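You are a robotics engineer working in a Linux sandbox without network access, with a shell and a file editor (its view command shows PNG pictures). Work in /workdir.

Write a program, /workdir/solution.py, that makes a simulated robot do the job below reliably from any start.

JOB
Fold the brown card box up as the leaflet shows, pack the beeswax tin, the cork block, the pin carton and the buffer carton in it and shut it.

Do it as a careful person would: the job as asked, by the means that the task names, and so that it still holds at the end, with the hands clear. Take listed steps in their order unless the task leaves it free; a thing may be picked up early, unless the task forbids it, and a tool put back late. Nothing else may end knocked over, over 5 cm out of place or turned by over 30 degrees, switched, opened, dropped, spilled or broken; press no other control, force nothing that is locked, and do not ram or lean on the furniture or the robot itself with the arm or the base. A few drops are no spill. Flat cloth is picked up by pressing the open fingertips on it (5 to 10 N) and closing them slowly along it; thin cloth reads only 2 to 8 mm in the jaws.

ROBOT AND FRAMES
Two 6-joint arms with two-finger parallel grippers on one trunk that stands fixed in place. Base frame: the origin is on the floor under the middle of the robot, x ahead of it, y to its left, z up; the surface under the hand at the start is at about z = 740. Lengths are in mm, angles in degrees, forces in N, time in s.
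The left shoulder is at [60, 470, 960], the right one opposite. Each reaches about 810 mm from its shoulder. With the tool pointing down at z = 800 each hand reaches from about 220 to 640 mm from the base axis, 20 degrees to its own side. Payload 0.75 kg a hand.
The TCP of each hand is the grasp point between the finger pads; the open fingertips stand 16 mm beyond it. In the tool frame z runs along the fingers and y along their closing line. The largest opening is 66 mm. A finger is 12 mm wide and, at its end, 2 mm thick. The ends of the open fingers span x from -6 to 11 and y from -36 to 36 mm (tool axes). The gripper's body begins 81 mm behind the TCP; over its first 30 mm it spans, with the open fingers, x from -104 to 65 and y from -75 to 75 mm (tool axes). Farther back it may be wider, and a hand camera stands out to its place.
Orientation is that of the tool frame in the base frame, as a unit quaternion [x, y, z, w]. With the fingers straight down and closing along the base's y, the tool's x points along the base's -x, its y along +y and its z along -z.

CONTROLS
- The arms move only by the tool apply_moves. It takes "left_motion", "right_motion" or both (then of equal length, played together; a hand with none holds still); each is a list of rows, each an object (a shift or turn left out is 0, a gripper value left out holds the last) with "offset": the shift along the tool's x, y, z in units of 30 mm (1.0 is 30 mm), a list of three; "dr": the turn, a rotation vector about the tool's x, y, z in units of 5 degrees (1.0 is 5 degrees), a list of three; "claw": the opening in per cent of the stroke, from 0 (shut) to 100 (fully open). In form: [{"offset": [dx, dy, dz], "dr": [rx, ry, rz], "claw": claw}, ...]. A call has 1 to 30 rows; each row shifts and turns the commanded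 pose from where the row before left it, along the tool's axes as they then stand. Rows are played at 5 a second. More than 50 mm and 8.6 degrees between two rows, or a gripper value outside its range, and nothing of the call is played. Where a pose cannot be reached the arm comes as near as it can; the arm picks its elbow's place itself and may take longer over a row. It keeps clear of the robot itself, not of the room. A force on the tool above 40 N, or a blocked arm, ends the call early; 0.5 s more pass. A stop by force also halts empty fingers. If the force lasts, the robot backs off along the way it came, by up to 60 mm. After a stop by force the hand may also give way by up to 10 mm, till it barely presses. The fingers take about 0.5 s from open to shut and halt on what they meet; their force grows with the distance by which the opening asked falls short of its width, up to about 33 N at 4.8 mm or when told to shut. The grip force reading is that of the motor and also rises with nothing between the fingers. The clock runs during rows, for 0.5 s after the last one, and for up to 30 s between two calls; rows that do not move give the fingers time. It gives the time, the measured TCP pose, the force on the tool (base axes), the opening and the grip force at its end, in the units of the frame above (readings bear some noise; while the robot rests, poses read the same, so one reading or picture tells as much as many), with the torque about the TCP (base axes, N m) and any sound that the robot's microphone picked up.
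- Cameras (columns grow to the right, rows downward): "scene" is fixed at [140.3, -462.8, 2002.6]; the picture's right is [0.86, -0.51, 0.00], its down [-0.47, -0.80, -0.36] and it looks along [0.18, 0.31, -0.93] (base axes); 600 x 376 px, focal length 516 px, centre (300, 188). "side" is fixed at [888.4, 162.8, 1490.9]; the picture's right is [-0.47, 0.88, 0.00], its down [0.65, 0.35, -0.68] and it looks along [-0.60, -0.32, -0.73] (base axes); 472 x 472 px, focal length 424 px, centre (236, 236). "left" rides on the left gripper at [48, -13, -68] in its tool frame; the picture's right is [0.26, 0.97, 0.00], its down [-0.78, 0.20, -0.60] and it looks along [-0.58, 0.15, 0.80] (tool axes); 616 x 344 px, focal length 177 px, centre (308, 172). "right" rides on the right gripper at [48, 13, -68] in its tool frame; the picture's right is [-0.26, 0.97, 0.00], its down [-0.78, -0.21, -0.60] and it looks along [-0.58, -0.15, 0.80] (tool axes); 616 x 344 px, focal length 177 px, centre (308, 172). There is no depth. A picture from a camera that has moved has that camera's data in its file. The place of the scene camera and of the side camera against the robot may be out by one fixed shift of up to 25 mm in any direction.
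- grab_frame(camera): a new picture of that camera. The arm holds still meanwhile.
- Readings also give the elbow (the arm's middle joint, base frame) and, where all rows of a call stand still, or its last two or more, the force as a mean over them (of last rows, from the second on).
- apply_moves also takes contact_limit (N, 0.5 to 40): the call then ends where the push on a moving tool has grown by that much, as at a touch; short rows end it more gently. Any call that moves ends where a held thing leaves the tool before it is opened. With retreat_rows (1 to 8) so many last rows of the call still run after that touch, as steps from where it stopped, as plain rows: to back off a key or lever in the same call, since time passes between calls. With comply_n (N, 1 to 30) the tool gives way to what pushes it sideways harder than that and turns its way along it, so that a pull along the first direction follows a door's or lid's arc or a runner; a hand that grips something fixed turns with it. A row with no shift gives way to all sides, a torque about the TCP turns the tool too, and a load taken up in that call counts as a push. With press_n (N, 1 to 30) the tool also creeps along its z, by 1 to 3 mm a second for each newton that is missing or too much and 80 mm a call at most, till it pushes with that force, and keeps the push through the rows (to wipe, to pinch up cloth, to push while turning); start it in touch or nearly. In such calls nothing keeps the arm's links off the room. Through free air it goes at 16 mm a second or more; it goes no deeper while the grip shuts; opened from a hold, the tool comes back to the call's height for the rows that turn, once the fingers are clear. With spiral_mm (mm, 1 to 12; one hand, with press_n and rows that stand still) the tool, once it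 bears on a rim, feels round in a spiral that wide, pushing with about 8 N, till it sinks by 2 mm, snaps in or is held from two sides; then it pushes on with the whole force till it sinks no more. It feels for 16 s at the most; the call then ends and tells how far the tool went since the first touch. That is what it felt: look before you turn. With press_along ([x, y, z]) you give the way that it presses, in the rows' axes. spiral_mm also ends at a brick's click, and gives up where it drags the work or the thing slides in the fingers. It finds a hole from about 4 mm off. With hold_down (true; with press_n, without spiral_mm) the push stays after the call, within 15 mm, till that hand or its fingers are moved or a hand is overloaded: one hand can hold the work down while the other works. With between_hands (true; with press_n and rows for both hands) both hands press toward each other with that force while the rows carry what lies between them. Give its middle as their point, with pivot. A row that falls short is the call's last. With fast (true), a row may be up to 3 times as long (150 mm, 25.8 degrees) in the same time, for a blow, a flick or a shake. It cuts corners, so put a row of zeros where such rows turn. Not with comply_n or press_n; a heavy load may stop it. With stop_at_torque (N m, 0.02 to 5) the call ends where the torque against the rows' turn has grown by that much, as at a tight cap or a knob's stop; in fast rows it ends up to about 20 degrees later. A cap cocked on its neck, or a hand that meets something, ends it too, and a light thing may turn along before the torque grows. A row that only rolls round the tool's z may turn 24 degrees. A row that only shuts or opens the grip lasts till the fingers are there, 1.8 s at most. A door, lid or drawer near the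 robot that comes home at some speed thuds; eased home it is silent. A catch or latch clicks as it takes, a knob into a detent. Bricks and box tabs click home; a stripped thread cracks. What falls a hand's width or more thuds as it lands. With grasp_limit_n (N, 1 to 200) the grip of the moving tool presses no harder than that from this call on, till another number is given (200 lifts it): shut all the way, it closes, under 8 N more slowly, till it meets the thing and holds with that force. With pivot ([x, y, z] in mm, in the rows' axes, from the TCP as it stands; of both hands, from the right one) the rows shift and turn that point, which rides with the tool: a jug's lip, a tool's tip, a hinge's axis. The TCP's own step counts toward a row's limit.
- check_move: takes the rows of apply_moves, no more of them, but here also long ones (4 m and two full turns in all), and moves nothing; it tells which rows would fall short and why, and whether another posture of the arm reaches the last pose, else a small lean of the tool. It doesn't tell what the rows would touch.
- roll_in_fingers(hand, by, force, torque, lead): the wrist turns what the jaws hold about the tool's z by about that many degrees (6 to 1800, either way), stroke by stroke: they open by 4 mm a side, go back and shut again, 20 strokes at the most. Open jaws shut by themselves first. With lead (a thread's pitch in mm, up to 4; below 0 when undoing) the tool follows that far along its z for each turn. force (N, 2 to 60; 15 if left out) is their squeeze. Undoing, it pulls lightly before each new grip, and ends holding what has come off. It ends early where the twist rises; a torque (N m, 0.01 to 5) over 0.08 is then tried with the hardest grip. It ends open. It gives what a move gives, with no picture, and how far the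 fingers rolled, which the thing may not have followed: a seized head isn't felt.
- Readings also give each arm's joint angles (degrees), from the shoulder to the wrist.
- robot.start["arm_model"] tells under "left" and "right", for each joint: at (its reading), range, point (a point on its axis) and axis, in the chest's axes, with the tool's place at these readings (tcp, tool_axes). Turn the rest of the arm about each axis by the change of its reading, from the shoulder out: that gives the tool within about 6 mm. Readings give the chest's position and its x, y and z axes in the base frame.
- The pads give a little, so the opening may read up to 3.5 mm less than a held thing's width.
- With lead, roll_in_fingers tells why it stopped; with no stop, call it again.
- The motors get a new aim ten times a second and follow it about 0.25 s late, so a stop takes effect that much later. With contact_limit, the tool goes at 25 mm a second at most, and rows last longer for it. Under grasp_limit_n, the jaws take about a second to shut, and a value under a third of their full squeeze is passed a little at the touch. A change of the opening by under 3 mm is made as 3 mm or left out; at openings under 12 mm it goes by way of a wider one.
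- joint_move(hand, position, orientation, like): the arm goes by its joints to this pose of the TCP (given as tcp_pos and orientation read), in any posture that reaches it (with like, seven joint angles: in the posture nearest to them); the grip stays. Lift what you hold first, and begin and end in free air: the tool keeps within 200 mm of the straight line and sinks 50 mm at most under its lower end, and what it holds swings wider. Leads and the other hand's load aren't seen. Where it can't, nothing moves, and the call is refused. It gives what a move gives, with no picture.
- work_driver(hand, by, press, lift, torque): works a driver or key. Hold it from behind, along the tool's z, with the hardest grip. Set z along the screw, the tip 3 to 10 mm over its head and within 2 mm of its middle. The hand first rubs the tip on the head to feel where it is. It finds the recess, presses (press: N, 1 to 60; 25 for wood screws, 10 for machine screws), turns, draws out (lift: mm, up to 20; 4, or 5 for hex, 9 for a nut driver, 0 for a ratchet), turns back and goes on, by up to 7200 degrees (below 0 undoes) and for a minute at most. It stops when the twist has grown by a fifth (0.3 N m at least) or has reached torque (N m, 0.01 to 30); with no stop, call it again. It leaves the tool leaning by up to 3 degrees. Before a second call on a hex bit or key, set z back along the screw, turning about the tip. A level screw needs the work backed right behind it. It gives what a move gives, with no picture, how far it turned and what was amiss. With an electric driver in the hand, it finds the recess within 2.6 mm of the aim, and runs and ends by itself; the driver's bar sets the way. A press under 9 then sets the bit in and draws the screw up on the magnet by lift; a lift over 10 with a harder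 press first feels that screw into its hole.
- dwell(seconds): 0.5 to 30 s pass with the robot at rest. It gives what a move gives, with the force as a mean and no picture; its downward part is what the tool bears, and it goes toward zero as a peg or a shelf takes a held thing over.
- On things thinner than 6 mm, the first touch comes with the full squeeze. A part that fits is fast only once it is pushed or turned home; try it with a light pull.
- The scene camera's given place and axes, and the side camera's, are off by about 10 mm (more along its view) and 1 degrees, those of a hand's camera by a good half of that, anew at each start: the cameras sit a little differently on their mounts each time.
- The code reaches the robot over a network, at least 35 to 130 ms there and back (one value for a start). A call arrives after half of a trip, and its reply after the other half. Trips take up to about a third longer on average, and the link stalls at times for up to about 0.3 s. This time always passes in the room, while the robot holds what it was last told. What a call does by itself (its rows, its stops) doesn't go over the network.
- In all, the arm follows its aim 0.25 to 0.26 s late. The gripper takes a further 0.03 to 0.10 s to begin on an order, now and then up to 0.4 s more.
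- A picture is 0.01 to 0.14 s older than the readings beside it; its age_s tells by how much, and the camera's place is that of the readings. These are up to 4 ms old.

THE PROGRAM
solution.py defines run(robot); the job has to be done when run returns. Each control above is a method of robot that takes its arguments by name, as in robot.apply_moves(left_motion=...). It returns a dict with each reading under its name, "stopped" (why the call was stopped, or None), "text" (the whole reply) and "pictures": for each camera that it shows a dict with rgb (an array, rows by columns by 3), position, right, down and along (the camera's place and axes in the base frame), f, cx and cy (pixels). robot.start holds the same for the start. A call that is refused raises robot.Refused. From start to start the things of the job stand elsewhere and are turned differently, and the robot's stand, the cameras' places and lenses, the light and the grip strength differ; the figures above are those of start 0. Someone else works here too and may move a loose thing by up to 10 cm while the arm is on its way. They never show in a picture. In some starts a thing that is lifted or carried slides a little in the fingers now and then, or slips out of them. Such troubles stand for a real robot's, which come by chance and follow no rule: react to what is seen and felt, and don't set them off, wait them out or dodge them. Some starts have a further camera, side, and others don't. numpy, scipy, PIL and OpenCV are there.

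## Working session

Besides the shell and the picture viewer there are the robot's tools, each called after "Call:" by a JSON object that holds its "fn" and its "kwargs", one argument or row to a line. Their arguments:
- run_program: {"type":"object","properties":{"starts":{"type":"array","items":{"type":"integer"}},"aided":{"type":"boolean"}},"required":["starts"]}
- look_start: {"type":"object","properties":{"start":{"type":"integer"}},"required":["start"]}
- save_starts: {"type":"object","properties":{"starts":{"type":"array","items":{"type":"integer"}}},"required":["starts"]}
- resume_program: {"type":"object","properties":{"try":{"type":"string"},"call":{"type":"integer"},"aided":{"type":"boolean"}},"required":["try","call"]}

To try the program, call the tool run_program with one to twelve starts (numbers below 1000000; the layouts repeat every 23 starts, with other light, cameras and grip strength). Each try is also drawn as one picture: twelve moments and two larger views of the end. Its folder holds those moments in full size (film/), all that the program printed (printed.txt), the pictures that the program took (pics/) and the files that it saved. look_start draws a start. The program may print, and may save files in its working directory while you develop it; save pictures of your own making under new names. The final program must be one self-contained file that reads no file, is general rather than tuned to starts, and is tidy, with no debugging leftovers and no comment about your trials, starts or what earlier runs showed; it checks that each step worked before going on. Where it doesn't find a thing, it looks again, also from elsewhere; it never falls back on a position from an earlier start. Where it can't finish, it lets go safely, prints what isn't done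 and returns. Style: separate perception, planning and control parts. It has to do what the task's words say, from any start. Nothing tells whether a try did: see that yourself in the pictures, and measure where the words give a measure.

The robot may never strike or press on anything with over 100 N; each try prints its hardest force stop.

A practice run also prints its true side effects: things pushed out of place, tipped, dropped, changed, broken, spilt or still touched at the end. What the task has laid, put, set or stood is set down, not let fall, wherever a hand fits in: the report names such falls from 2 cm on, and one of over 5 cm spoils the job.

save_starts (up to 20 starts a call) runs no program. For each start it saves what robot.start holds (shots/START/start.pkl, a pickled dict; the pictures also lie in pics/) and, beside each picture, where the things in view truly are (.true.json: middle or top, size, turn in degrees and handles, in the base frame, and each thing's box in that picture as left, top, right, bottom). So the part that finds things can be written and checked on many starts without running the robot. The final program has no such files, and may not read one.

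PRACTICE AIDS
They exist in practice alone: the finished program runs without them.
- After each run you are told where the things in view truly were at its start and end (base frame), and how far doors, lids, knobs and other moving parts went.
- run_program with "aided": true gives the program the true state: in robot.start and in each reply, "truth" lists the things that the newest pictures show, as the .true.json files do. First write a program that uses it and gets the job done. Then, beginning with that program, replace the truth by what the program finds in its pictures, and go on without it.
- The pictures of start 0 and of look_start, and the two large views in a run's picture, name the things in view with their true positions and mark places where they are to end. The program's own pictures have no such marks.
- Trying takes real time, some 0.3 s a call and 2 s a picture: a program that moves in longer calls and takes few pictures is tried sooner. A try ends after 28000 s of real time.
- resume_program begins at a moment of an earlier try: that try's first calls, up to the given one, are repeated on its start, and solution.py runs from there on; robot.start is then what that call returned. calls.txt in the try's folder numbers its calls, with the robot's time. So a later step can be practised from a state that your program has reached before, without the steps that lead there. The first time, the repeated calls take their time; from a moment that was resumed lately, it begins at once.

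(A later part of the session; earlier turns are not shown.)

View /workdir/v/a.png

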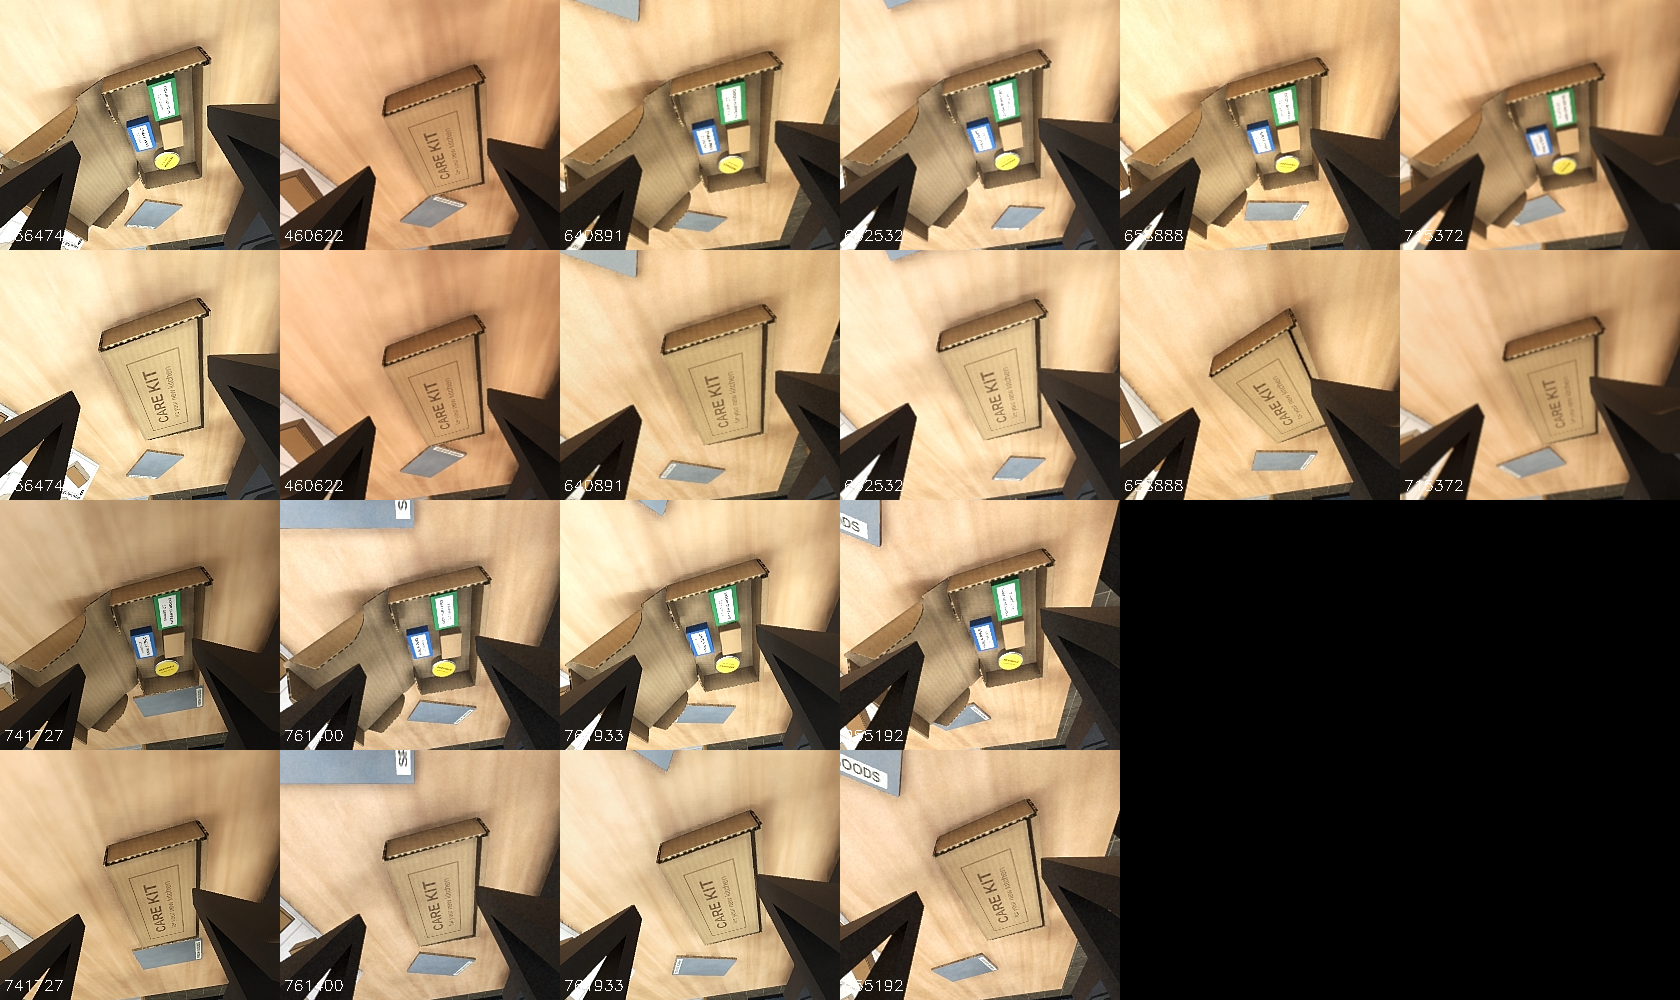

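```bash
cd /workdir && cat runs/113_start460622/printed.txt | tail -8; ls runs/113_start460622/pics | grep png | tail -24 | tr '\n' ' '; python3 - <<'E'
import cv2,numpy as np,glob
d='runs/113_start18280/pics/'
names=['143_left','144_right','147_left','148_right','162_left','163_right','166_left','167_right','173_left','174_right','195_left','196_right']
ims=[]
for n in names:
    im=cv2.imread(d+n+'.png')[0:280,130:490]; im=cv2.resize(im,None,fx=1.25,fy=1.25); cv2.putText(im,n,(3,340),0,0.6,(255,255,255),2); ims.append(im)
cv2.imwrite('v/a.png',np.vstack([np.hstack(ims[i:i+4]) for i in range(0,12,4)]))
P=sorted(glob.glob('runs/113_start460622/pics/*_right.png'))[-12:]
ims=[]
for p in P:
    im=cv2.imread(p)[0:250,170:450]; cv2.putText(im,p.split('/')[-1],(3,240),0,0.5,(255,255,255),1); ims.append(im)
cv2.imwrite('v/b.png',np.vstack([np.hstack(ims[i:i+6]) for i in range(0,12,6)]))
E
```

```text
Done: fold the right wing in
Done: fold the flap
Done: pack the beeswax tin
Done: pack the cork block
Done: pack the pin carton
Done: pack the buffer carton
Done: shut the lid
The box is folded, packed and shut.
415_left.png 416_right.png 418_right.png 420_right.png 427_right.png 431_right.png 434_left.png 435_right.png 437_right.png 439_right.png 441_right.png 443_right.png 449_right.png 454_right.png 457_left.png 458_right.png 460_left.png 461_right.png 473_left.png 474_right.png 488_left.png 490_right.png 496_left.png 497_right.png 
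```

View /workdir/v/a.png

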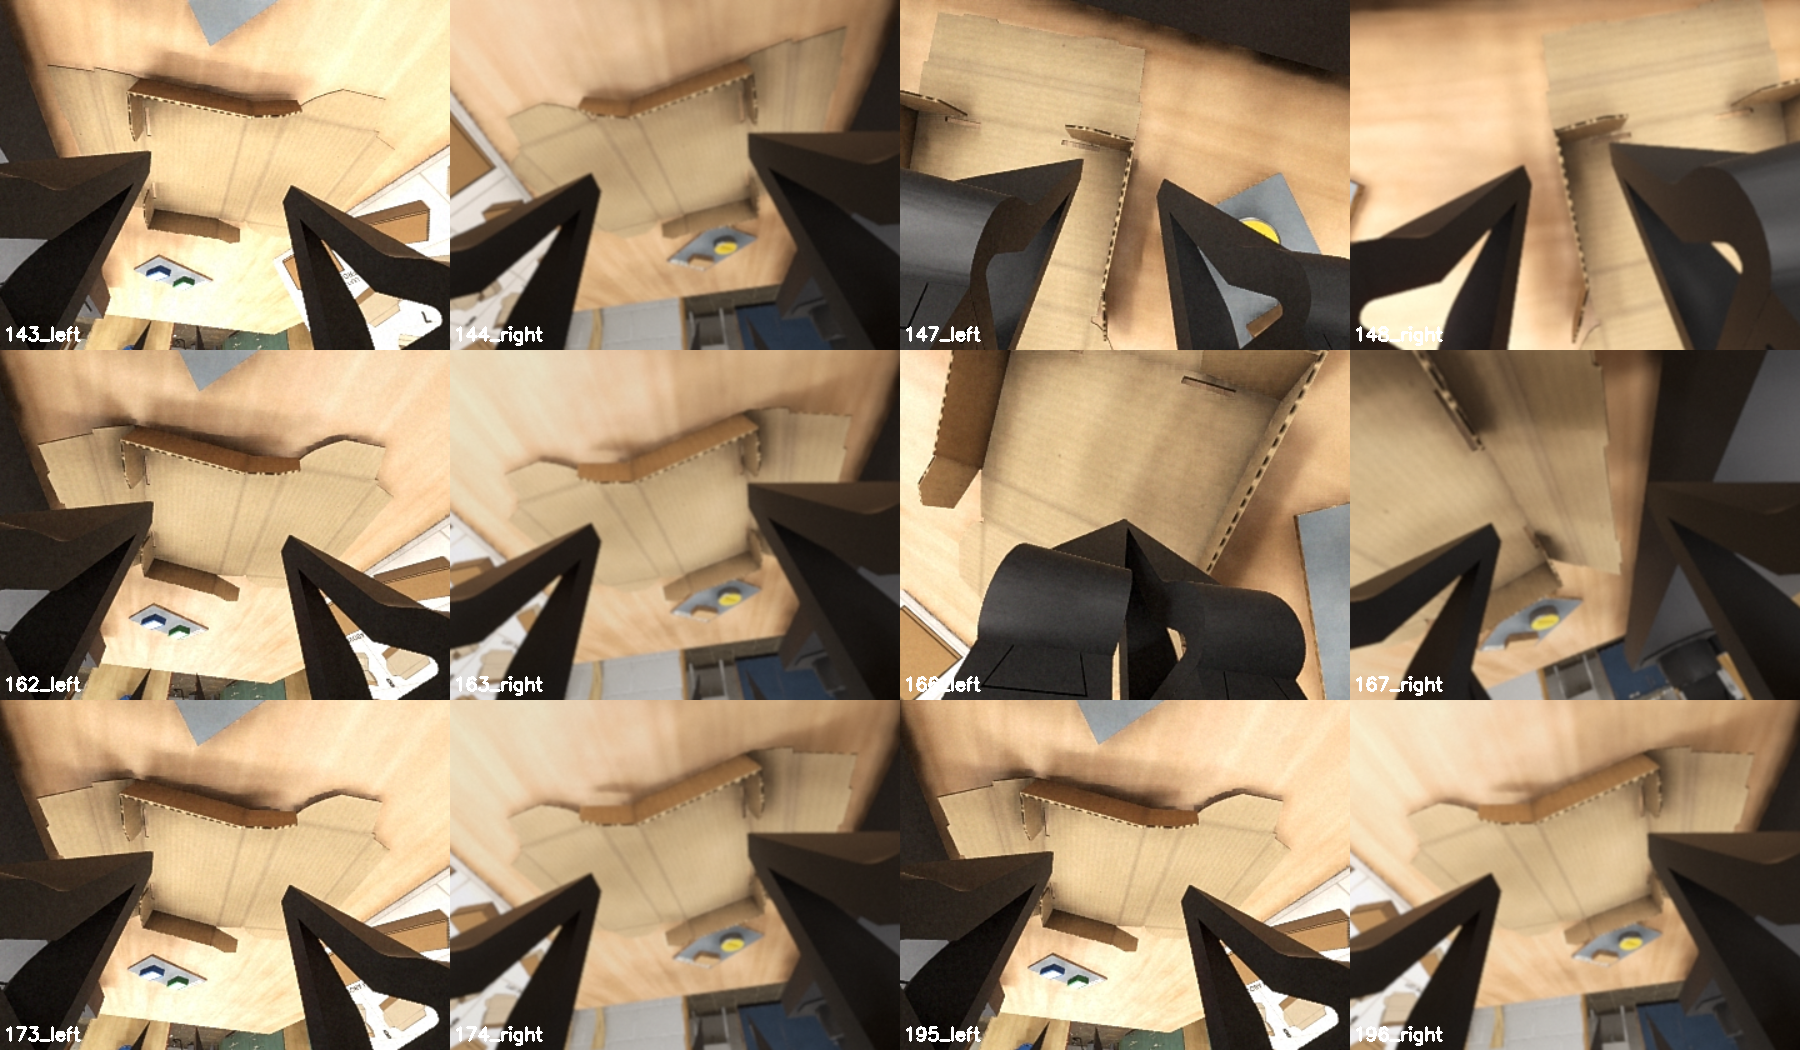

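View /workdir/v/b.png

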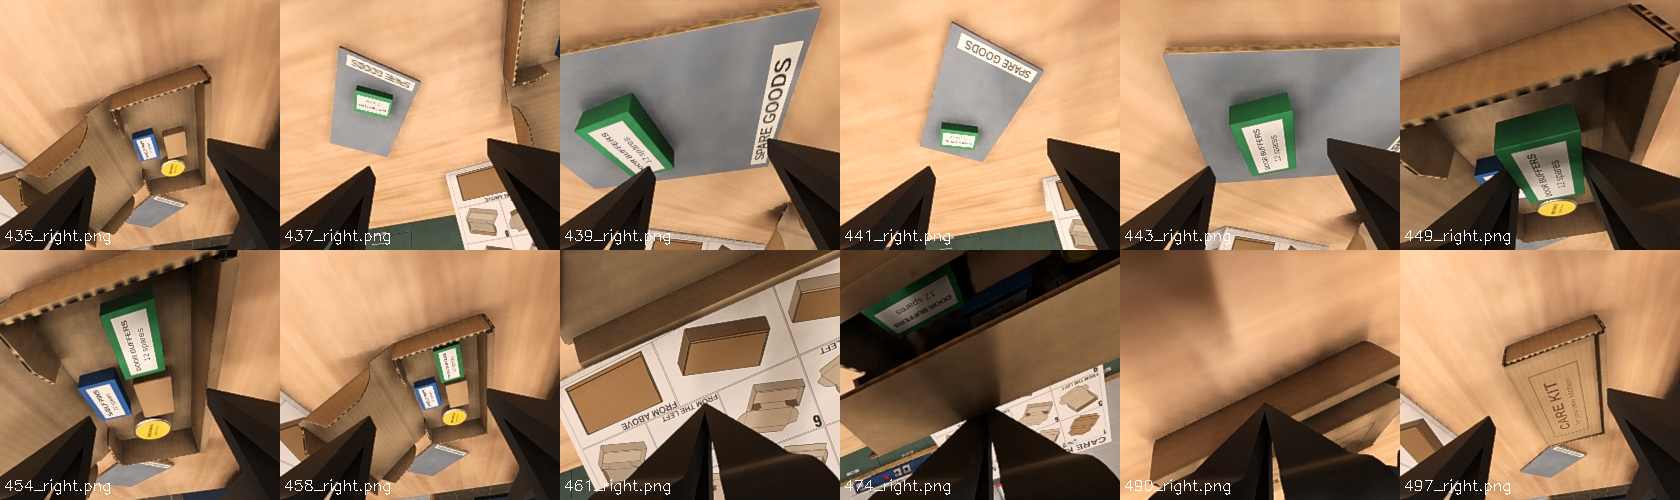

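```bash
cd /workdir && cat src/p5_fold.py
```

```text
from p4_plan import *

# ----------------------------------------------------------------------------
# Planning: moves that the steps share
# ----------------------------------------------------------------------------

SETTING_TIME = 30       # that a fold is held, so that the card takes a set
LEADING, HELPING = "right", "left"


def table(x, points):
    """The values of a table of rows (x, values...) at x."""
    xs, *columns = zip(*points)
    values = [np.interp(x, xs, column) for column in columns]
    return values if len(values) > 1 else values[0]


class Worker:
    """Moves in the frame of the box."""

    def __init__(self, rig, eyes):
        self.rig, self.eyes, self.angle = rig, eyes, eyes.angle

    def goal(self, *args, **options):
        return goal_at(self.eyes.place, *args, **options)

    def along(self, *vector):
        return turn(EZ, self.eyes.place[2]) @ np.ravel(vector)

    def lift(self, *hands, height=90):
        """Stop pushing and go straight up."""
        goals = {hand: self.rig[hand].goal.pushing(0) for hand in hands}
        self.rig.move({h: [g, g.moved(max(TABLE + height - g.tip[2], 0) * EZ)] for h, g in goals.items()})

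    def approach(self, goals):
        """Take hands to places above the box, and look at it once more from there."""
        self.rig.travel(goals)
        self.eyes.glance()

    def hold_down(self, hand, x, y, newtons, meanwhile, lean=0, splay=22, height=CARD):
        """Press the box on the table with shut fingertips, while the other hand gets ready."""
        def spot(z):
            return self.goal((x, SIGN[hand] * y, height + z), tool(lean, -splay * SIGN[hand], EY))
        self.approach({hand: spot(85), OTHER[hand]: meanwhile})
        self.rig.place({hand: spot(8)}, within=4)
        self.rig.move({hand: [spot(0), spot(0).pushing(-newtons * EZ)]}, step=4)

    def pinch(self, goals, gap, above):
        """Come down on upright card from a place above it and shut the fingers on it."""
        self.rig.place({hand: goal.opened(gap).moved(above) for hand, goal in goals.items()})
        self.rig.move({hand: goal.opened(gap) for hand, goal in goals.items()}, step=15)
        self.take_hold(goals)

    def take_hold(self, paths, width=CARD, **options):
        self.rig.move(paths, rest=3, **options)
        if not all(max(width - 5, 0.8) < self.rig[hand].gap < width + 2.5 for hand in paths):
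            raise Failed("the fingers have not got their hold")
        for hand in paths:
            self.rig[hand].trail = [self.rig[hand].goal]

    def let_go(self, hands, gap, away):
        for hand in hands:
            self.rig[hand].trail = []
        goals = {hand: self.rig[hand].goal.pushing(0).opened(gap) for hand in hands}
        self.rig.move({hand: [goal, goal, goal, goal.moved(away)] for hand, goal in goals.items()})

    def get_clear(self):
        """After trouble: take what is held back the way it came, let go, and draw the hands out."""
        rig = self.rig
        trails = {hand: [goal.pushing(0) for goal in reversed(rig[hand].trail)] for hand in HANDS
                  if rig[hand].trail and rig[hand].gap > 0.8}
        with suppress(Failed):
            if trails:
                rig.move(trails, swing=4)
        for hand in sorted(HANDS, key=lambda h: -rig[h].tip[2]):
            arm = rig[hand]
            gap = min(arm.gap + 14, STROKE) if arm.gap > 0.8 else 0
            with suppress(Failed):
                self.let_go([hand], gap, -np.clip(TABLE + 140 - arm.tip[2], 0, 55) * arm.rot[:, 2])
            with suppress(Failed):
                self.lift(hand, height=150)


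# ----------------------------------------------------------------------------
# Planning: folding
# ----------------------------------------------------------------------------

FRONT_HINGE, BACK_HINGE = PANELS["front wall"].hinge, PANELS["back wall"].hinge
SIDE_Y = PANELS["left side"].hinge[1]
WALL, LID, FLAP = 43.2, 112.8, 35.0     # lengths from crease to crease or edge


def on_inner_wall(angles, radius, off):
    """A point off the outer face of the inner wall, and the way into that face."""
    rot, shift = panel_frames(dict(zip(("front wall", "wall top", "inner wall"), angles)))["inner wall"]
    return rot @ vec(PANELS["inner wall"].hinge[0] - radius, SIGN[LEADING] * 40, -off) + shift, rot @ EZ


class Folder(Worker):

    def slide(self, way, newtons):
        """Press evenly on the flat blank with shut fingers and slide it through some places."""
        self.eyes.expect({"box": way[-1]}, {}, drift=(7, 7, 3))
        rig, misses = self.rig, both(lambda h: np.zeros(3))
        x, y = np.clip(355 - self.eyes.place[0], -20, 42), 88 if self.angle("left side") < 10 else 66

        def spot(hand, place):
            return goal_at(place, (x, SIGN[hand] * y, CARD), tool(0, -18 * SIGN[hand], EY)).moved(misses[hand])

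        def pressing(hand, start, end):
            shift = spot(hand, end).tip - spot(hand, start).tip
            return spot(hand, end).pushing(newtons * (0.35 * shift / max(np.linalg.norm(shift), 1) - EZ))

        def yield_to_card(sideways):
            """Aim where the fingertips have met the card, so that neither lifts off or jams against the other."""
            off = both(lambda h: rig[h].tip - rig[h].goal.tip)
            across = unit(rig["left"].tip - rig["right"].tip)
            spread = (off["left"] - off["right"]) @ across / 2
            for hand in HANDS:
                misses[hand] += off[hand] if sideways else off[hand] * EZ + SIGN[hand] * spread * across

        self.approach(both(lambda h: spot(h, self.eyes.place).moved(75 * EZ)))
        rig.place(both(lambda h: spot(h, self.eyes.place).moved(14 * EZ)), within=4)
        for _ in range(2):
            rig.move(both(lambda h: pressing(h, self.eyes.place, self.eyes.place)), step=4)
            yield_to_card(sideways=True)
        for start, end in itertools.pairwise([self.eyes.place, *way]):
            rig.move(both(lambda h: pressing(h, start, end)), step=8, swing=3)
            yield_to_card(sideways=False)
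        self.lift(*HANDS)

    def drag(self, way):
        """Hold the box by its sides and draw it over the table through some places."""
        self.eyes.expect({"box": way[-1]}, {}, drift=(5, 5, 3))
        x, slope = (18, self.angle("back wall")) if self.eyes.belief.root == "lid" else (-20, 0)

        def on_side(hand, place=self.eyes.place):
            point = BACK_HINGE + turn(EY, slope) @ (vec(x, SIGN[hand] * SIDE_Y, 28) - BACK_HINGE)
            return goal_at(place, point, tool(-4, -4 * SIGN[hand], EY))

        self.approach(both(lambda h: on_side(h).opened(30).moved(85 * EZ)))
        self.pinch(both(on_side), 30, 40 * EZ)
        self.rig.move(both(lambda h: [on_side(h, place) for place in way]), step=10, swing=3)
        self.let_go(HANDS, 26, 70 * EZ)

    def fold_up(self, hand, name, x, peak):
        """Fold a panel that lies on the table up and over, with the outer finger."""
        self.eyes.expect(dict.fromkeys(beyond(name), -15) | {name: 0.58 * peak + 2}, unsure=[name])
        rig, arm, holder = self.rig, self.rig[hand], OTHER[hand]
        out, hinge = SIGN[hand] * EY, vec(x, PANELS[name].hinge[1], CARD / 2)
        length = np.abs(PANELS[name].outline[:, 1]).max() - abs(hinge[1])

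        def at(angle, radius, lean, force=(0, 0, 0)):
            point = hinge + radius * ray(angle, out) - CARD / 2 * ray(angle + 90, out)
            return self.goal(point, tool(0, -SIGN[hand] * lean, EY), STROKE, force, finger=out)

        def bending(angle, radius):
            return table(angle, [(0, 0), (10, 110), (45, 150), (160, 170)]) / radius * ray(angle + 90, out)

        def scoop(down, wide):
            """Stand the finger on the table, bring it and the cut edge together and raise that by friction."""
            def on_edge(down, inward):
                return at(0, length, 10, -down * EZ - inward * out)

            def holding(shift, down, outward):
                return spot.moved(self.along(shift * out)).pushing(self.along(outward * out) - down * EZ)

            rig.move({holder: [holding(0, 8, 0), holding(-9, 8, -3)]}, step=3)
            rig.place({hand: on_edge(0, 0).moved(self.along(wide * out + 12 * EZ))}, within=3)
            rig.move({hand: on_edge(down, 0).moved(self.along(wide * out))}, step=3)
            angle = 0
            if arm.tip[2] - arm.goal.tip[2] < 1.8:
                rig.move({hand: [on_edge(down, 0), on_edge(down, 2), on_edge(down, 12)],
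                          holder: [holding(-7, 8, 3), holding(2, 8, 4), holding(1, 16, 7)]}, step=3)
                pivot, miss = arm.tip - self.along(length * out), (arm.tip - arm.goal.tip) * [1, 1, 0]
                for start, end in ((0, 24), (24, 40), (40, 50)):
                    rig.move({hand: [at(a, length, 10, bending(a, length) - 13 * ray(0.8 * a, out)).moved(miss)
                                     for a in sweep(start, end, 4)]}, step=3)
                    level, rise = (arm.tip - pivot) @ self.along(out), (arm.tip - pivot)[2]
                    angle = np.degrees(np.arctan2(rise, level)) if np.hypot(level, rise) > length - 8 else 0
                    if not 0 < angle < 32:
                        break
            rig.move({hand: [at(angle + 10, length + 12, 10), at(25, length + 22, 20)],
                      holder: holding(0, 16, 0)}, step=10)
            return angle > 28

        self.hold_down(holder, x, 39, 16, at(0, length + 8, 10).moved(70 * EZ), splay=27)
        spot = rig[holder].goal
        if self.angle(name) > 14 or any(scoop(*how) for how in ((3, 1.5), (4, 5), (5, 8), (6, 4))):
            radius = length - 9
            rig.move({hand: [at(25, length + 14, 30), at(6, length + 8, 30), at(8, radius, 30)]}, step=6)
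            over = [at(a, radius, 30, min(a / 50, 1) * bending(a, radius)) for a in sweep(8, peak, 10)]
            rig.move({hand: over}, step=6)
            rig.wait(SETTING_TIME)
            rig.move({hand: [at(a, radius, 30) for a in sweep(peak, 70, 20)]}, step=12)
        self.lift(hand, holder)

    def fold_ear(self, hand, end, peak):
        """Pinch an ear from above and turn it in about its crease."""
        s, name, rest = SIGN[hand], f"{hand} {end} ear", 0.58 * peak + 2
        self.eyes.expect({name: rest}, unsure=[name])
        way = -1 if end == "front" else 1
        root, start = vec(way * 58.3, s * SIDE_Y, CARD / 2), self.angle(name)

        def at(angle, side):
            rot = turn(EX, s * (side - 90)) @ turn(EZ, -s * way * angle)
            return self.goal(root + rot @ vec(way * 37, 0, 27.5), rot @ tool(way * 15, 0, way * EY))

        side = self.angle(hand + " side")
        self.hold_down(OTHER[hand], 5 - 15 * way, 48, 16, at(start, side).opened(40).moved(65 * EZ))
        self.pinch({hand: at(start, side)}, 40, 30 * EZ)
        self.rig.move({hand: [at(a, 87) for a in sweep(start, peak, 12)]})
        self.rig.wait(SETTING_TIME)
        self.rig.move({hand: [at(a, 87) for a in sweep(peak, rest + 7, 12)]})
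        self.let_go([hand], 26, 60 * EZ)
        self.lift(OTHER[hand])

    def tip_up(self, way, lean, splay, forth, back):
        """Hold both sides and stand the tray on its front or back, so that the wall there is folded up.

        The courses forth and back give, by the tray's slope, the x of its hinge on the table.
        """
        hinge = BACK_HINGE if way > 0 else FRONT_HINGE
        start = self.goal(hinge, np.eye(3)).tip[0]
        forth = [(8, start), *forth]

        def at(hand, slope, course, press=0, splay=splay):
            tilt = turn(EX, -SIGN[hand] * splay)
            grip = vec(18 * way, SIGN[hand] * SIDE_Y, CARD / 2) + 21 * tilt @ EZ
            rot = turn(EY, way * slope)
            goal = self.goal(hinge + rot @ (grip - hinge), rot @ tilt @ tool(way * lean, 0, EY), force=-press * EZ)
            return goal.moved((table(slope, course) - start) * EX)

        def rising(hand):
            """The hinge goes clear of the table, whose friction would twist the tray in the fingers."""
            return [at(hand, a, forth).moved(min(a / 4, 3) * EZ) for a in sweep(0, 91, 5)] + [at(hand, 91, forth, 8)]

        self.approach(both(lambda h: at(h, 0, forth).opened(36).moved(85 * EZ)))
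        self.pinch(both(lambda h: at(h, 0, forth)), 36, 35 * EZ)
        self.rig.move(both(rising), step=12, swing=4)
        drags = [both(lambda h: at(h, 91, forth, 8).moved(way * drag * EX)) for drag in (24, 18, 12, 6, 0)]
        self.rig.move(next((d for d in drags if all(self.rig[h].strain(d[h]) < 2.4 for h in HANDS)), drags[-1]), step=6)
        self.rig.wait(SETTING_TIME)
        self.rig.move(both(lambda h: [at(h, a, back) for a in sweep(91, back[0][0], 5)]), swing=4)
        ends = both(lambda h: [at(h, back[0][0], back, splay=s) for s in sweep(-3, splay, 2)])
        self.rig.move(both(lambda h: self.rig[h].first_easy(ends[h])), swing=4)
        self.let_go(HANDS, 30, 70 * EZ)

    def raise_front_wall(self):
        back = [(3, 292), (12, 292), (75, 425)]
        raised = {"box": vec(back[0][1] - FRONT_HINGE[0], *self.eyes.place[1:]), "front wall": 48}
        self.eyes.expect(raised, unsure=["front wall"], drift=(7, 7, 3))
        self.tip_up(-1, 32, 12, [(40, 400), (80, 432)], back)

    def raise_back_wall(self):
        """Leaves the box lying on its lid."""
        back = [(46, 316), (54, 290), (65, 262), (78, 234), (90, 222)]
        raised = {"box": vec(back[0][1] - BACK_HINGE[0], *self.eyes.place[1:]), "back wall": 45}
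        self.eyes.expect(raised | {"root": "lid"}, unsure=["back wall"], drift=(7, 7, 3))
        self.tip_up(1, 47, 3, [(20, 380), (46, 305), *back[2:]], back)

    def across_wall(self, point, lean, gap, force=(0, 0, 0), finger=None, aside=10):
        s = SIGN[LEADING]
        return self.goal(point, turn(EY, -lean) @ tool(0, -aside * s, s * EX), gap, force, finger=finger)

    def bend_wall_top(self):
        """Pinch the inner wall and bend it in. A push down along the wall makes the lower crease give."""
        self.eyes.expect({"front wall": 50, "wall top": 44, "inner wall": 2}, {}, unsure=["front wall"])
        wall, bend = self.angle("front wall"), self.angle("wall top") + self.angle("inner wall")

        def holding(wall, bend, push=0, pull=0, gap=0):
            point = on_inner_wall((wall, bend, 0), 17, -CARD / 2)[0]
            force = -push * ray(180 - wall) - pull * ray(90 - wall)
            return self.across_wall(point, 90 - wall - bend, gap, force, aside=20)

        def behind_edge():
            edge = on_inner_wall((wall, bend, 0), 39.4, 0)[0]
            return self.across_wall(edge - vec(10, 0, 14), -14, STROKE, finger=-EX, aside=20)

        self.hold_down(HELPING, 38, 62, 20, behind_edge().moved(vec(15, 0, 70)), lean=-14, splay=25)
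        self.rig.place({LEADING: [behind_edge().moved(vec(6, 0, 35)), behind_edge()]})
        self.rig.move({LEADING: holding(80, bend, gap=STROKE)}, step=8, swing=4)
        self.take_hold({LEADING: [holding(80, bend, gap=gap) for gap in (50, 35, 20, 0)]})
        course = [(84, 8, 8, 0), (84, 16, 16, 0), (83, 30, 16, 0), (81, 46, 15, 1),
                  (75, 64, 12, 3), (62, 79, 9, 5), (52, 89, 7, 5)]
        self.rig.move({LEADING: [holding(*stage) for stage in course if stage[1] > bend]}, step=6, swing=3)
        self.rig.wait(SETTING_TIME)
        self.rig.move({LEADING: [holding(50, 72), holding(50, 56)]}, swing=4)
        self.let_go([LEADING], 30, 50 * self.along(ray(70)))
        self.lift(LEADING, HELPING, height=110)

    def roll_inner_wall(self):
        """Roll the inner wall over the ears with the inner finger and squeeze it till its tabs click."""
        self.eyes.expect(LATCHED, {"front wall": 53, "wall top": 56, "inner wall": 56},
                         {"wall top": 55, "inner wall": 15})
        rig, clicks = self.rig, self.rig.clicks
        start = self.angle("front wall"), self.angle("wall top"), self.angle("inner wall")

        def rolling(angles, lean, newtons=0, off=0):
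            point, inward = on_inner_wall(angles, 31, off)
            clear = table(angles[0], [(70, 12), (88, 3)])
            gap = (point[0] - (FRONT_HINGE[0] - WALL * cosd(angles[0]) - clear)) / cosd(lean)
            return self.across_wall(point, lean, np.clip(gap, 0, STROKE), newtons * inward, EX)

        def tucking(x, z, lean=0):
            gap = (x + 63) / cosd(lean) if x > -56 else 0
            return self.across_wall((x, SIGN[LEADING] * 40, z), lean, gap, (4, 0, 0), EX)

        def behind(x, z, lean, gap):
            return self.across_wall((x, SIGN[LEADING] * 40, z), lean, gap, finger=-EX)

        course = [((62, 58, 0), 6, 1), ((74, 70, 2), 11, 2), ((84, 82, 4), 15, 3), ((88, 88, 12), 14, 6),
                  ((89, 90, 36), 8, 6), ((90, 86, 64), 3, 4)]
        path = [rolling(start, 4, off=14), rolling(start, 4)] + [rolling(*s) for s in course if sum(s[0]) > sum(start)]
        if sum(start[1:]) > 85:     # it lies over the ears already, and the outer finger has to raise the wall
            path = [behind(-100, 60, 6, STROKE), behind(-100, 28, 6, STROKE), behind(-65, 36, 14, STROKE),
                    behind(-65, 36, 14, 38), path[-1]]
        self.hold_down(HELPING, 24, 56, 20, path[0].moved(45 * EZ), lean=-10, splay=24)
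        rig.place({LEADING: path[0]}, within=4)
        for goal in path[1:]:
            rig.move({LEADING: goal}, step=5)
        rig.move({LEADING: [tucking(-44, 16), tucking(-52, 18), tucking(-58, 19, 8)]}, step=4, swing=3, rest=2)
        for lean in (-15, 10, -18, 12, *4 * (-20, 14), -22):
            if rig.clicks < clicks + 2:
                rig.move({LEADING: tucking(-58, 20, lean)}, swing=3, rest=2)
        self.let_go([LEADING], 40, 8 * EZ)
        rig.move({LEADING: self.across_wall((-58, SIGN[LEADING] * 40, 45), 0, 40)})
        self.lift(LEADING, HELPING, height=110)

    def set_on(self, root):
        """Press the base or the lid down on the table, so that the other one rises off it."""
        self.eyes.expect({"root": root}, drift=(8, 8, 4))
        hand, (way, radius) = "left" if self.eyes.place[1] > 0 else "right", (-1, 62) if root == "base" else (1, 90)
        s, start = SIGN[hand], self.angle("back wall")

        def at(slope, off, push=0):
            point = BACK_HINGE + s * 30 * EY + radius * ray(slope, way * EX) + off * ray(slope + 90, way * EX)
            return self.goal(point, tool(way * (18 + slope / 3), -15 * s, EY), force=-push * EZ)

        self.approach({hand: at(start, 20).moved(90 * ray(125, way * EX))})
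        self.rig.move({hand: at(start, 12)})
        self.rig.move({hand: [at(a, 1.5) for a in sweep(start, 0, 5)] + [at(0, 1.5, 4)]}, step=5)
        self.lift(hand)

    def fold_flap(self):
        """Raise the lid till its flap can be pinched, and turn the flap in."""
        self.eyes.expect({"flap": 62}, unsure=["flap"])
        rig, s, start = self.rig, SIGN[LEADING], self.angle("back wall")
        hinge, peak = BACK_HINGE + s * 50 * EY, 106

        def along_flap(slope):
            return turn(EY, 90 - slope) @ tool(0, -15 * s, s * EX)

        def behind(slope, radius, off, gap=STROKE):
            point = hinge + radius * ray(slope) + off * ray(slope - 90)
            return self.goal(point, along_flap(table(slope, [(start, 90), (72, 73)])), gap, finger=EX)

        def holding(slope, flap):
            point = hinge + (WALL + LID) * ray(slope) + 8 * ray(slope + flap)
            return self.goal(point, along_flap(slope + flap))

        def edge(x, z):
            return behind(start, WALL + LID + FLAP, 0).moved(vec(x, 0, z))

        self.hold_down(HELPING, -58, 62, 12, edge(0, 45), lean=-4, splay=15, height=47.7)
        rig.place({LEADING: [edge(18, 20), edge(18, -30)]}, within=6)
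        rig.move({LEADING: [behind(a, 164, 2) for a in sweep(start, 72, 6)]}, step=12)
        self.take_hold({LEADING: [behind(72, 164, 2, gap) for gap in (50, 35, 20, 4)] + [behind(72, 164, 0, 0)]})
        rig.move({LEADING: [holding(table(a, [(0, 72), (70, start)]), a) for a in sweep(0, peak, 8)]}, swing=4)
        rig.wait(SETTING_TIME)
        rig.move({LEADING: [holding(start, a) for a in sweep(peak, 65, 10)]})
        self.let_go([LEADING], 30, 60 * self.along(ray(start + 65)))
        self.lift(HELPING)
```

```bash
cd /workdir && cat src/p4_plan.py; cat src/p8_job.py; cat R B
```

```text
from p3_control import *

# ----------------------------------------------------------------------------
# Planning: poses and places. A place is an x, a y and a heading on the table.
# ----------------------------------------------------------------------------

USUAL_SITE = vec(340, -40, 0)


def tool(lean_x, lean_y, closing):
    """Tool axes for fingers that point down, but by some degrees toward +X and +Y."""
    z = unit([np.tan(np.radians(lean_x)), np.tan(np.radians(lean_y)), -1])
    y = unit(closing - z * (z @ closing))
    return np.column_stack([np.cross(y, z), y, z])


def goal_at(place, point, rot, gap=0.0, force=(0, 0, 0), finger=None):
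    """A goal given in the frame of a place. With finger, the tip on that side is at the point."""
    frame, point = turn(EZ, place[2]), np.array(point, float)
    if finger is not None:
        point -= np.sign(rot[:, 1] @ finger) * gap / 2 * rot[:, 1]
    return Goal(vec(place[0], place[1], TABLE) + frame @ point, frame @ rot, gap, frame @ np.array(force, float))


def ray(degrees, level=EX):
    """The direction that is so many degrees up from a level one."""
    return cosd(degrees) * level + sind(degrees) * EZ


def sweep(start, end, step):
    """Values after the start, up to the end, at most a step apart."""
    return np.linspace(start, end, int(abs(end - start) / step) + 2)[1:]


def both(function):
    return {hand: function(hand) for hand in HANDS}


def overreach(place):
    """By how much a place is too far to the right, or turned too far that way, for the left hand."""
    return max(-112 - place[1] - 4.5 * min(place[2], 0), 0)


class Room:
    """Where the flat blank can lie without touching anything else on the table."""

    def __init__(self, obstacles):
        self.tree = cKDTree(np.vstack([obstacles[:, :2], [(2000, 0)]]))
        self.outline = np.vstack([np.linspace(start, end, int(np.linalg.norm(end - start) / 15) + 2)
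                                  for _, start, end, _ in CUTS])
        self.finger_spots = np.array([(0, 163), (0, -163), (77, 152), (77, -152)])

    def clearance(self, place, points):
        return self.tree.query(points @ turn(EZ, place[2])[:2, :2].T + place[:2])[0].min()

    def site(self):
        """The place for the work: within easy reach, and with room for the fingers."""
        def cost(place):
            tight = max(14 - self.clearance(place, self.outline), 0)
            cramped = max(14 - self.clearance(place, self.finger_spots), 0)
            return tight ** 2 + cramped ** 2 + np.sum(((place - USUAL_SITE) / vec(3, 20, 2)) ** 2)
        places = map(np.array, itertools.product(range(328, 341, 3), range(-110, 31, 5), range(-4, 5, 2)))
        return min((place for place in places if not overreach(place)), key=cost)

    def way(self, start, end):
        """Places to slide the blank through."""
        def through(middle):
            return np.vstack([np.linspace(start, middle, 5)[1:], np.linspace(middle, end, 5)[1:]])

        def cost(detour):
            places = through((start + end) / 2 + detour)
            return (sum(max(12 - self.clearance(place, self.outline), 0) ** 2 for place in places)
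                    + np.sum((detour / vec(20, 20, 8)) ** 2))
        detours = map(np.array, itertools.product((-20, 0, 20), (-30, -15, 0, 15, 30), (-8, 0, 8)))
        return through((start + end) / 2 + min(detours, key=cost))


# ----------------------------------------------------------------------------
# Planning: looking
# ----------------------------------------------------------------------------

FIRST_VIEWS = (435, -50), (335, -60), (380, -120), (380, 10)                # for the blank and what stands round it
SEARCH_SPOTS = (420, 290), (370, 160), (360, 420), (520, 330), (480, 170)   # views that cover a hand's side
TIPPED = {"base": "lid", "lid": "base"}     # with its back wall raised, the box can rest on either


class Lookout:
    """Takes the hands where they see well, and keeps the belief up to date."""

    def __init__(self, rig):
        self.rig = rig
        self.belief = first_belief()
        self.seen = set()       # items whose places are known
        self.handled = set()    # items that the fingers have been at
        self.last_places = {}   # x and y near which items have been
        self.expect()

    @property
    def place(self):
        return self.belief["box"]

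    def angle(self, crease):
        return self.belief[crease][0]

    def accept(self, fit):
        self.belief = fit.belief
        for hand in HANDS:
            self.rig[hand].calibrate(np.radians(self.belief[hand + " joints"]))

    def park(self):
        """Take both arms out of the scene camera's view."""
        self.rig.travel(both(lambda h: Goal(vec(260, SIGN[h] * 680, 1000),
                                            turn(EZ, SIGN[h] * 35) @ tool(0, 0, EY), STROKE)), within=30)

    def hover(self, over=None):
        """Take both hands to where their cameras see the whole box, or over some other place."""
        x = self.place[0] + (120 if self.belief.root == "lid" else 20)
        middle = (*(over or np.clip((x, self.place[1]), (320, -130), (440, 30))), 0)
        self.rig.travel(both(lambda h: goal_at(middle, (0, SIGN[h] * 140, 175),
                                               tool(0, -15 * SIGN[h], SIGN[h] * EX), STROKE)))
        for hand in HANDS:
            if self.rig[hand].adrift:
                self.rig.anchor(hand)

    def hand_shots(self):
        return [self.rig.shot(hand) for hand in HANDS]

    def expecting(self, outcome, drift):
        """The belief after an outcome: a place, a root panel or angles of creases."""
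        belief = self.belief.shifted()
        belief.loosen("box", drift)
        for name in CREASES:
            belief.loosen(name, drift[2] * (0.35 if self.angle(name) < 8 else 1.5))
        for name, value in outcome.items():
            if name == "root":
                belief.root = value
            else:
                belief.set(name, value, drift if name == "box" else min(3 + abs(value) / 6, 7))
        if belief.latched:
            for name, value in LATCHED.items():
                belief.set(name, value, 1.0)
        return belief

    def expect(self, *outcomes, unsure=(), drift=(4, 4, 2)):
        """Note the outcomes that the next moves may have, and creases that may end at any angle."""
        self.outlook = list(outcomes) or [{}], unsure, vec(*drift)

    def glance(self, *outcomes, drift=(1, 1, 0.5)):
        """Make sure, from where the hands are, that the box has stayed in its place."""
        priors = [self.expecting(outcome, drift) for outcome in outcomes or [{}]]
        fit = best_fit(priors, self.hand_shots(), ["box"], tries=100, reach=20 + 5 * drift[0])
        if fit.match.support()[0] < GOOD_FIT - 0.05 * bool(outcomes):
            if not outcomes:
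                self.expect()
            raise Failed("the box is not where it was")
        self.accept(fit)

    def survey(self, troubled=False):
        """Find the box again, and with it what has come of the last moves."""
        outcomes, unsure, drift = self.outlook
        if troubled:
            outcomes, drift = [outcome for outcome in outcomes if outcome] + [{}], 2 * drift
        priors = [self.expecting(outcome, drift) for outcome in outcomes]
        priors += [self.expecting(outcome | {"root": TIPPED[prior.root]}, drift)
                   for outcome, prior in zip(outcomes, priors) if prior["back wall"][0] > 15]
        self.belief = priors[0]
        self.hover()
        shots = self.hand_shots()
        fit = best_fit(priors, shots, ["box"])
        if fit.match.support()[0] < GOOD_FIT:
            fit = self.search(priors, shots)
        for crease in unsure:
            found = {name: fit.belief[name] for name in ("box", *CREASES)} | {"root": fit.belief.root}
            angles = [found[crease], *range(0, 121, 20)]
            fit = best_fit([self.expecting(found | {crease: a}, drift) for a in angles], shots, ["box"], tries=100)
        self.accept(fit)
        self.expect()

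    def search(self, priors, shots):
        """Look for the box far round where it was expected."""
        def widely(shots):
            return max((find_box(prior, shots, prior["box"], (100, 100, 24)) for prior in priors),
                       key=lambda fit: fit.worth)
        fit = widely(shots)
        if fit.match.support()[0] < GOOD_FIT:
            self.park()
            self.belief = widely([self.rig.shot("scene")]).belief
            self.hover()
            fit = fit_edges(self.expecting({}, (6, 6, 2)), self.hand_shots(), ["box"])
        if fit.match.support()[0] < GOOD_FIT - 0.04:
            raise Failed("the box cannot be made out")
        return fit

    def first_look(self):
        """Look for the blank till a second view bears the first out. Gives the rims of what stands round it."""
        taken = []
        for place in FIRST_VIEWS:
            self.hover(place)
            shots = self.hand_shots()
            taken += shots
            fit = fit_edges(self.expecting({}, (1, 1, 0.5)), shots, ["box"]) if taken != shots else None
            if fit and fit.holds_in_each_picture():
                self.accept(fit)
                return np.vstack([obstacles(shot.view(self.belief)) for shot in taken])
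            self.belief = first_belief()
            self.mind_fingers(shots)
            self.accept(find_box(self.belief, shots, (330, -70, 0), (100, 100, 36)))
        raise Failed("the blank cannot be made out")

    def mind_fingers(self, shots):
        for shot in shots:
            self.belief.measure(shot.finger_corners, shot.find_finger_corners(self.belief), 2.0)

    def calibrate(self):
        """Look at the blank in the postures of the work, to learn the arms' true angles."""
        middle = (USUAL_SITE[0], np.clip(self.place[1], -55, 55), 0)
        for x, lean_x, lean_y in ((0, 0, 12), (-15, -40, 0), (30, 35, 0)):
            self.rig.travel(both(lambda h: goal_at(middle, (x, SIGN[h] * 115, 75),
                                                   tool(lean_x, -SIGN[h] * lean_y, EY), STROKE)))
            shots = self.hand_shots()
            if lean_x <= 0:
                self.mind_fingers(shots)
            fit = fit_edges(self.belief, shots, ["box"], tries=1000)
            if fit.match.support()[0] >= GOOD_FIT:
                self.accept(fit)

    def spot(self, name, centre=None, half=None):
        """From where its hand is, look for an item in a range of x and y, or else where it was last seen."""
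        shot = self.rig.shot(ITEMS[name].hand)
        fit = (find_item(self.belief, shot, name, centre, half, name in self.handled) if half else
               fit_item(self.belief, shot, name, [self.belief[name]]))
        self.seen.discard(name)
        if fit:
            self.accept(fit)
            self.seen.add(name)
            self.last_places[name] = self.belief[name][:2]

    def locate(self, name):
        """Look for an item from one place after another, unless its place is known."""
        hand, last = ITEMS[name].hand, self.last_places.get(name)
        ranges = [((x, SIGN[hand] * y), (190, 260)) for x, y in SEARCH_SPOTS]
        ranges += [(self.place[:2] + (0, SIGN[hand] * y), (75, 99)) for y in (40, 200)]
        if last is not None:
            ranges[:0] = [(last, (75, 75))]
            ranges[2:2] = [(last + shift, (99, 99)) for shift in ((0, 60), (0, -60))]
        for (x, y), half in ranges:
            if name not in self.seen:
                back, height = (90, 220) if max(half) > 100 else (45, 170)
                goal = goal_at((max(x - back, 265), y, 0), (0, 0, height), tool(15, 0, EY), STROKE)
                self.rig.travel({hand: goal}, within=30)
                self.spot(name, vec(x, y), half)
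        if name not in self.seen:
            raise Failed(f"the {name} cannot be found")

    def confirm(self, name, place, held=False):
        """Whether an item shows about at a place over the box. It may have slid along or down between the fingers."""
        doubts = 4, 5, 0.1 if ITEMS[name].round else 4, 3 if held else 1.5
        box = self.expecting({}, (2, 2, 1))
        priors = [box.having(name, place - (0, along, 0, down), doubts)
                  for along in (0, 13, -13) for down in {0, 9 * held}]
        fit = best_fit(priors, [self.rig.shot(ITEMS[name].hand)], ["box", name], tries=200, reach=24)
        if fit.match.support(list(PANELS))[0] < GOOD_FIT - 0.07:
            raise Failed("the box is not where it was")
        shows = fit.match.support([name])[0] > GOOD_FIT - 0.05
        if shows:
            self.accept(fit)
        return shows
from p7_shut import *

# ----------------------------------------------------------------------------
# The job
# ----------------------------------------------------------------------------


@dataclass
class Step:
    name: str
    action: callable
    done: callable = None       # tells from the belief whether it has worked
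    x: float = None             # how far from the robot the box has to be for it
    leeway: float = 1.0         # in that place
    tries: int = 3
    root: str = None            # the panel that the box has to rest on for it


class Job:
    def __init__(self, robot):
        self.rig = Rig(robot)
        self.eyes = Lookout(self.rig)
        self.folder, self.packer, self.shutter = (kind(self.rig, self.eyes) for kind in (Folder, Packer, Shutter))
        self.room, self.site = None, USUAL_SITE

    def get_ready(self):
        self.room = Room(self.eyes.first_look())
        self.site = self.room.site()

    def bring_to(self, x, leeway):
        """Move the box to its site, at some distance from the robot."""
        site = vec(x, *self.site[1:])
        for slack, newtons in ((1.0, 6.5), (1.1, 7), (1.3, 8), (1.6, 10), (1.8, 12), (2.0, 8), (2.0, 12), (2.0, 0)):
            near = (np.abs(self.eyes.place - site) < leeway * slack * vec(8, 12, 4.5)).all()
            if near and overreach(self.eyes.place) < 10 * leeway * slack:
                return
            if newtons:
                way = self.room.way(self.eyes.place, site)
                sides_up = min(self.eyes.angle(hand + " side") for hand in HANDS) > 70
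                self.perform(partial(self.folder.drag, way) if sides_up else partial(self.folder.slide, way, newtons))
        raise Failed("the box does not slide to its site")

    def lay_out(self, step):
        """Get the box where a step needs it, and on the right panel."""
        for _ in range(4):
            self.bring_to(step.x, step.leeway)
            if step.root in (None, self.eyes.belief.root):
                return
            self.perform(partial(self.folder.set_on, step.root))
        raise Failed(f"the box does not stay on its {step.root}")

    def perform(self, action):
        """Do something to the box, get clear of it if that goes wrong, and see what has come of it."""
        try:
            action()
        except Failed as trouble:
            print("Interrupted:", trouble)
            self.folder.get_clear()
            self.eyes.survey(troubled=True)
        else:
            self.eyes.survey()

    def steps(self):
        """The steps in the leaflet's order."""
        eyes, folder, packer, angle = self.eyes, self.folder, self.packer, self.eyes.angle

        def folded(crease, least):
            return lambda: angle(crease) > least

        def bend():
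            return angle("wall top") + angle("inner wall")

        yield Step("find the blank", self.get_ready)
        yield Step("calibrate", eyes.calibrate, x=self.site[0])
        for hand in HANDS:
            yield Step(f"fold the {hand} side up", partial(folder.fold_up, hand, hand + " side", 0, 150),
                       folded(hand + " side", 81), self.site[0])
        for hand in HANDS:
            yield Step(f"fold the {hand} front ear in", partial(folder.fold_ear, hand, "front", 146),
                       folded(hand + " front ear", 68), 341)
        yield Step("fold the front wall up", folder.raise_front_wall, folded("front wall", 35), 338)
        yield Step("bend the wall top", folder.bend_wall_top, lambda: bend() > 35, 354)
        yield Step("roll the inner wall in", folder.roll_inner_wall,
                   lambda: eyes.belief.latched and self.rig.clicks, 354)
        for hand in HANDS:
            yield Step(f"fold the {hand} back ear in", partial(folder.fold_ear, hand, "back", 148),
                       folded(hand + " back ear", 70), 329)
        yield Step("fold the back wall up", folder.raise_back_wall, folded("back wall", 35), 332)
        for hand in HANDS:
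            yield Step(f"fold the {hand} wing in", partial(folder.fold_up, hand, hand + " wing", 174, 155),
                       folded(hand + " wing", 90), 255, root="lid")
        yield Step("fold the flap", folder.fold_flap, folded("flap", 45), 282, root="base")
        for name in ITEMS:
            yield Step(f"pack the {name}", partial(packer.pack, name), lambda: name in packer.stowed,
                       344, 2 if packer.stowed else 1, tries=6, root="base")
        yield Step("shut the lid", self.shutter.shut, lambda: self.shutter.slope() > 174, 344, 2.5)

    def attempt(self, step):
        for tries in itertools.count():
            if step.done() if step.done else tries:
                return
            if tries == step.tries:
                raise Failed(f"could not {step.name}")
            if step.x:
                self.lay_out(step)
            self.perform(step.action) if step.done else step.action()


def run(robot):
    job = Job(robot)
    steps = job.steps()
    for step in steps:
        try:
            job.attempt(step)
        except (Failed, robot.Refused, np.linalg.LinAlgError) as trouble:
            job.folder.get_clear()
            print(f"Stopped: {trouble}.")
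            print("Not done:", "; ".join(left.name for left in (step, *steps)))
            return
        print("Done:", step.name)
    print("The box is folded, packed and shut.")
#!/bin/bash
# R 'args of develop' : write the dev stub
printf "import sys; sys.path.insert(0,'/workdir')\nfrom dv import *\n$2\ndef run(robot): develop(robot,$1)\n" > /workdir/solution.py
#!/bin/bash
# build the self-contained solution.py
cd /workdir && python3 - <<'P'
import glob,re
parts=[open('src/head.txt').read()]
for i,f in enumerate(sorted(glob.glob('src/p[0-8]_*.py'))):
    s=re.sub(r'^from p\d_\w+ import \*\n\n','',open(f).read())
    parts.append(s.rstrip('\n')+'\n'+('\n\n' if i<8 else ''))
open('solution.py','w').write(''.join(parts))
P
python3 -c "import ast;ast.parse(open('/workdir/solution.py').read())" && wc -l /workdir/solution.py
```

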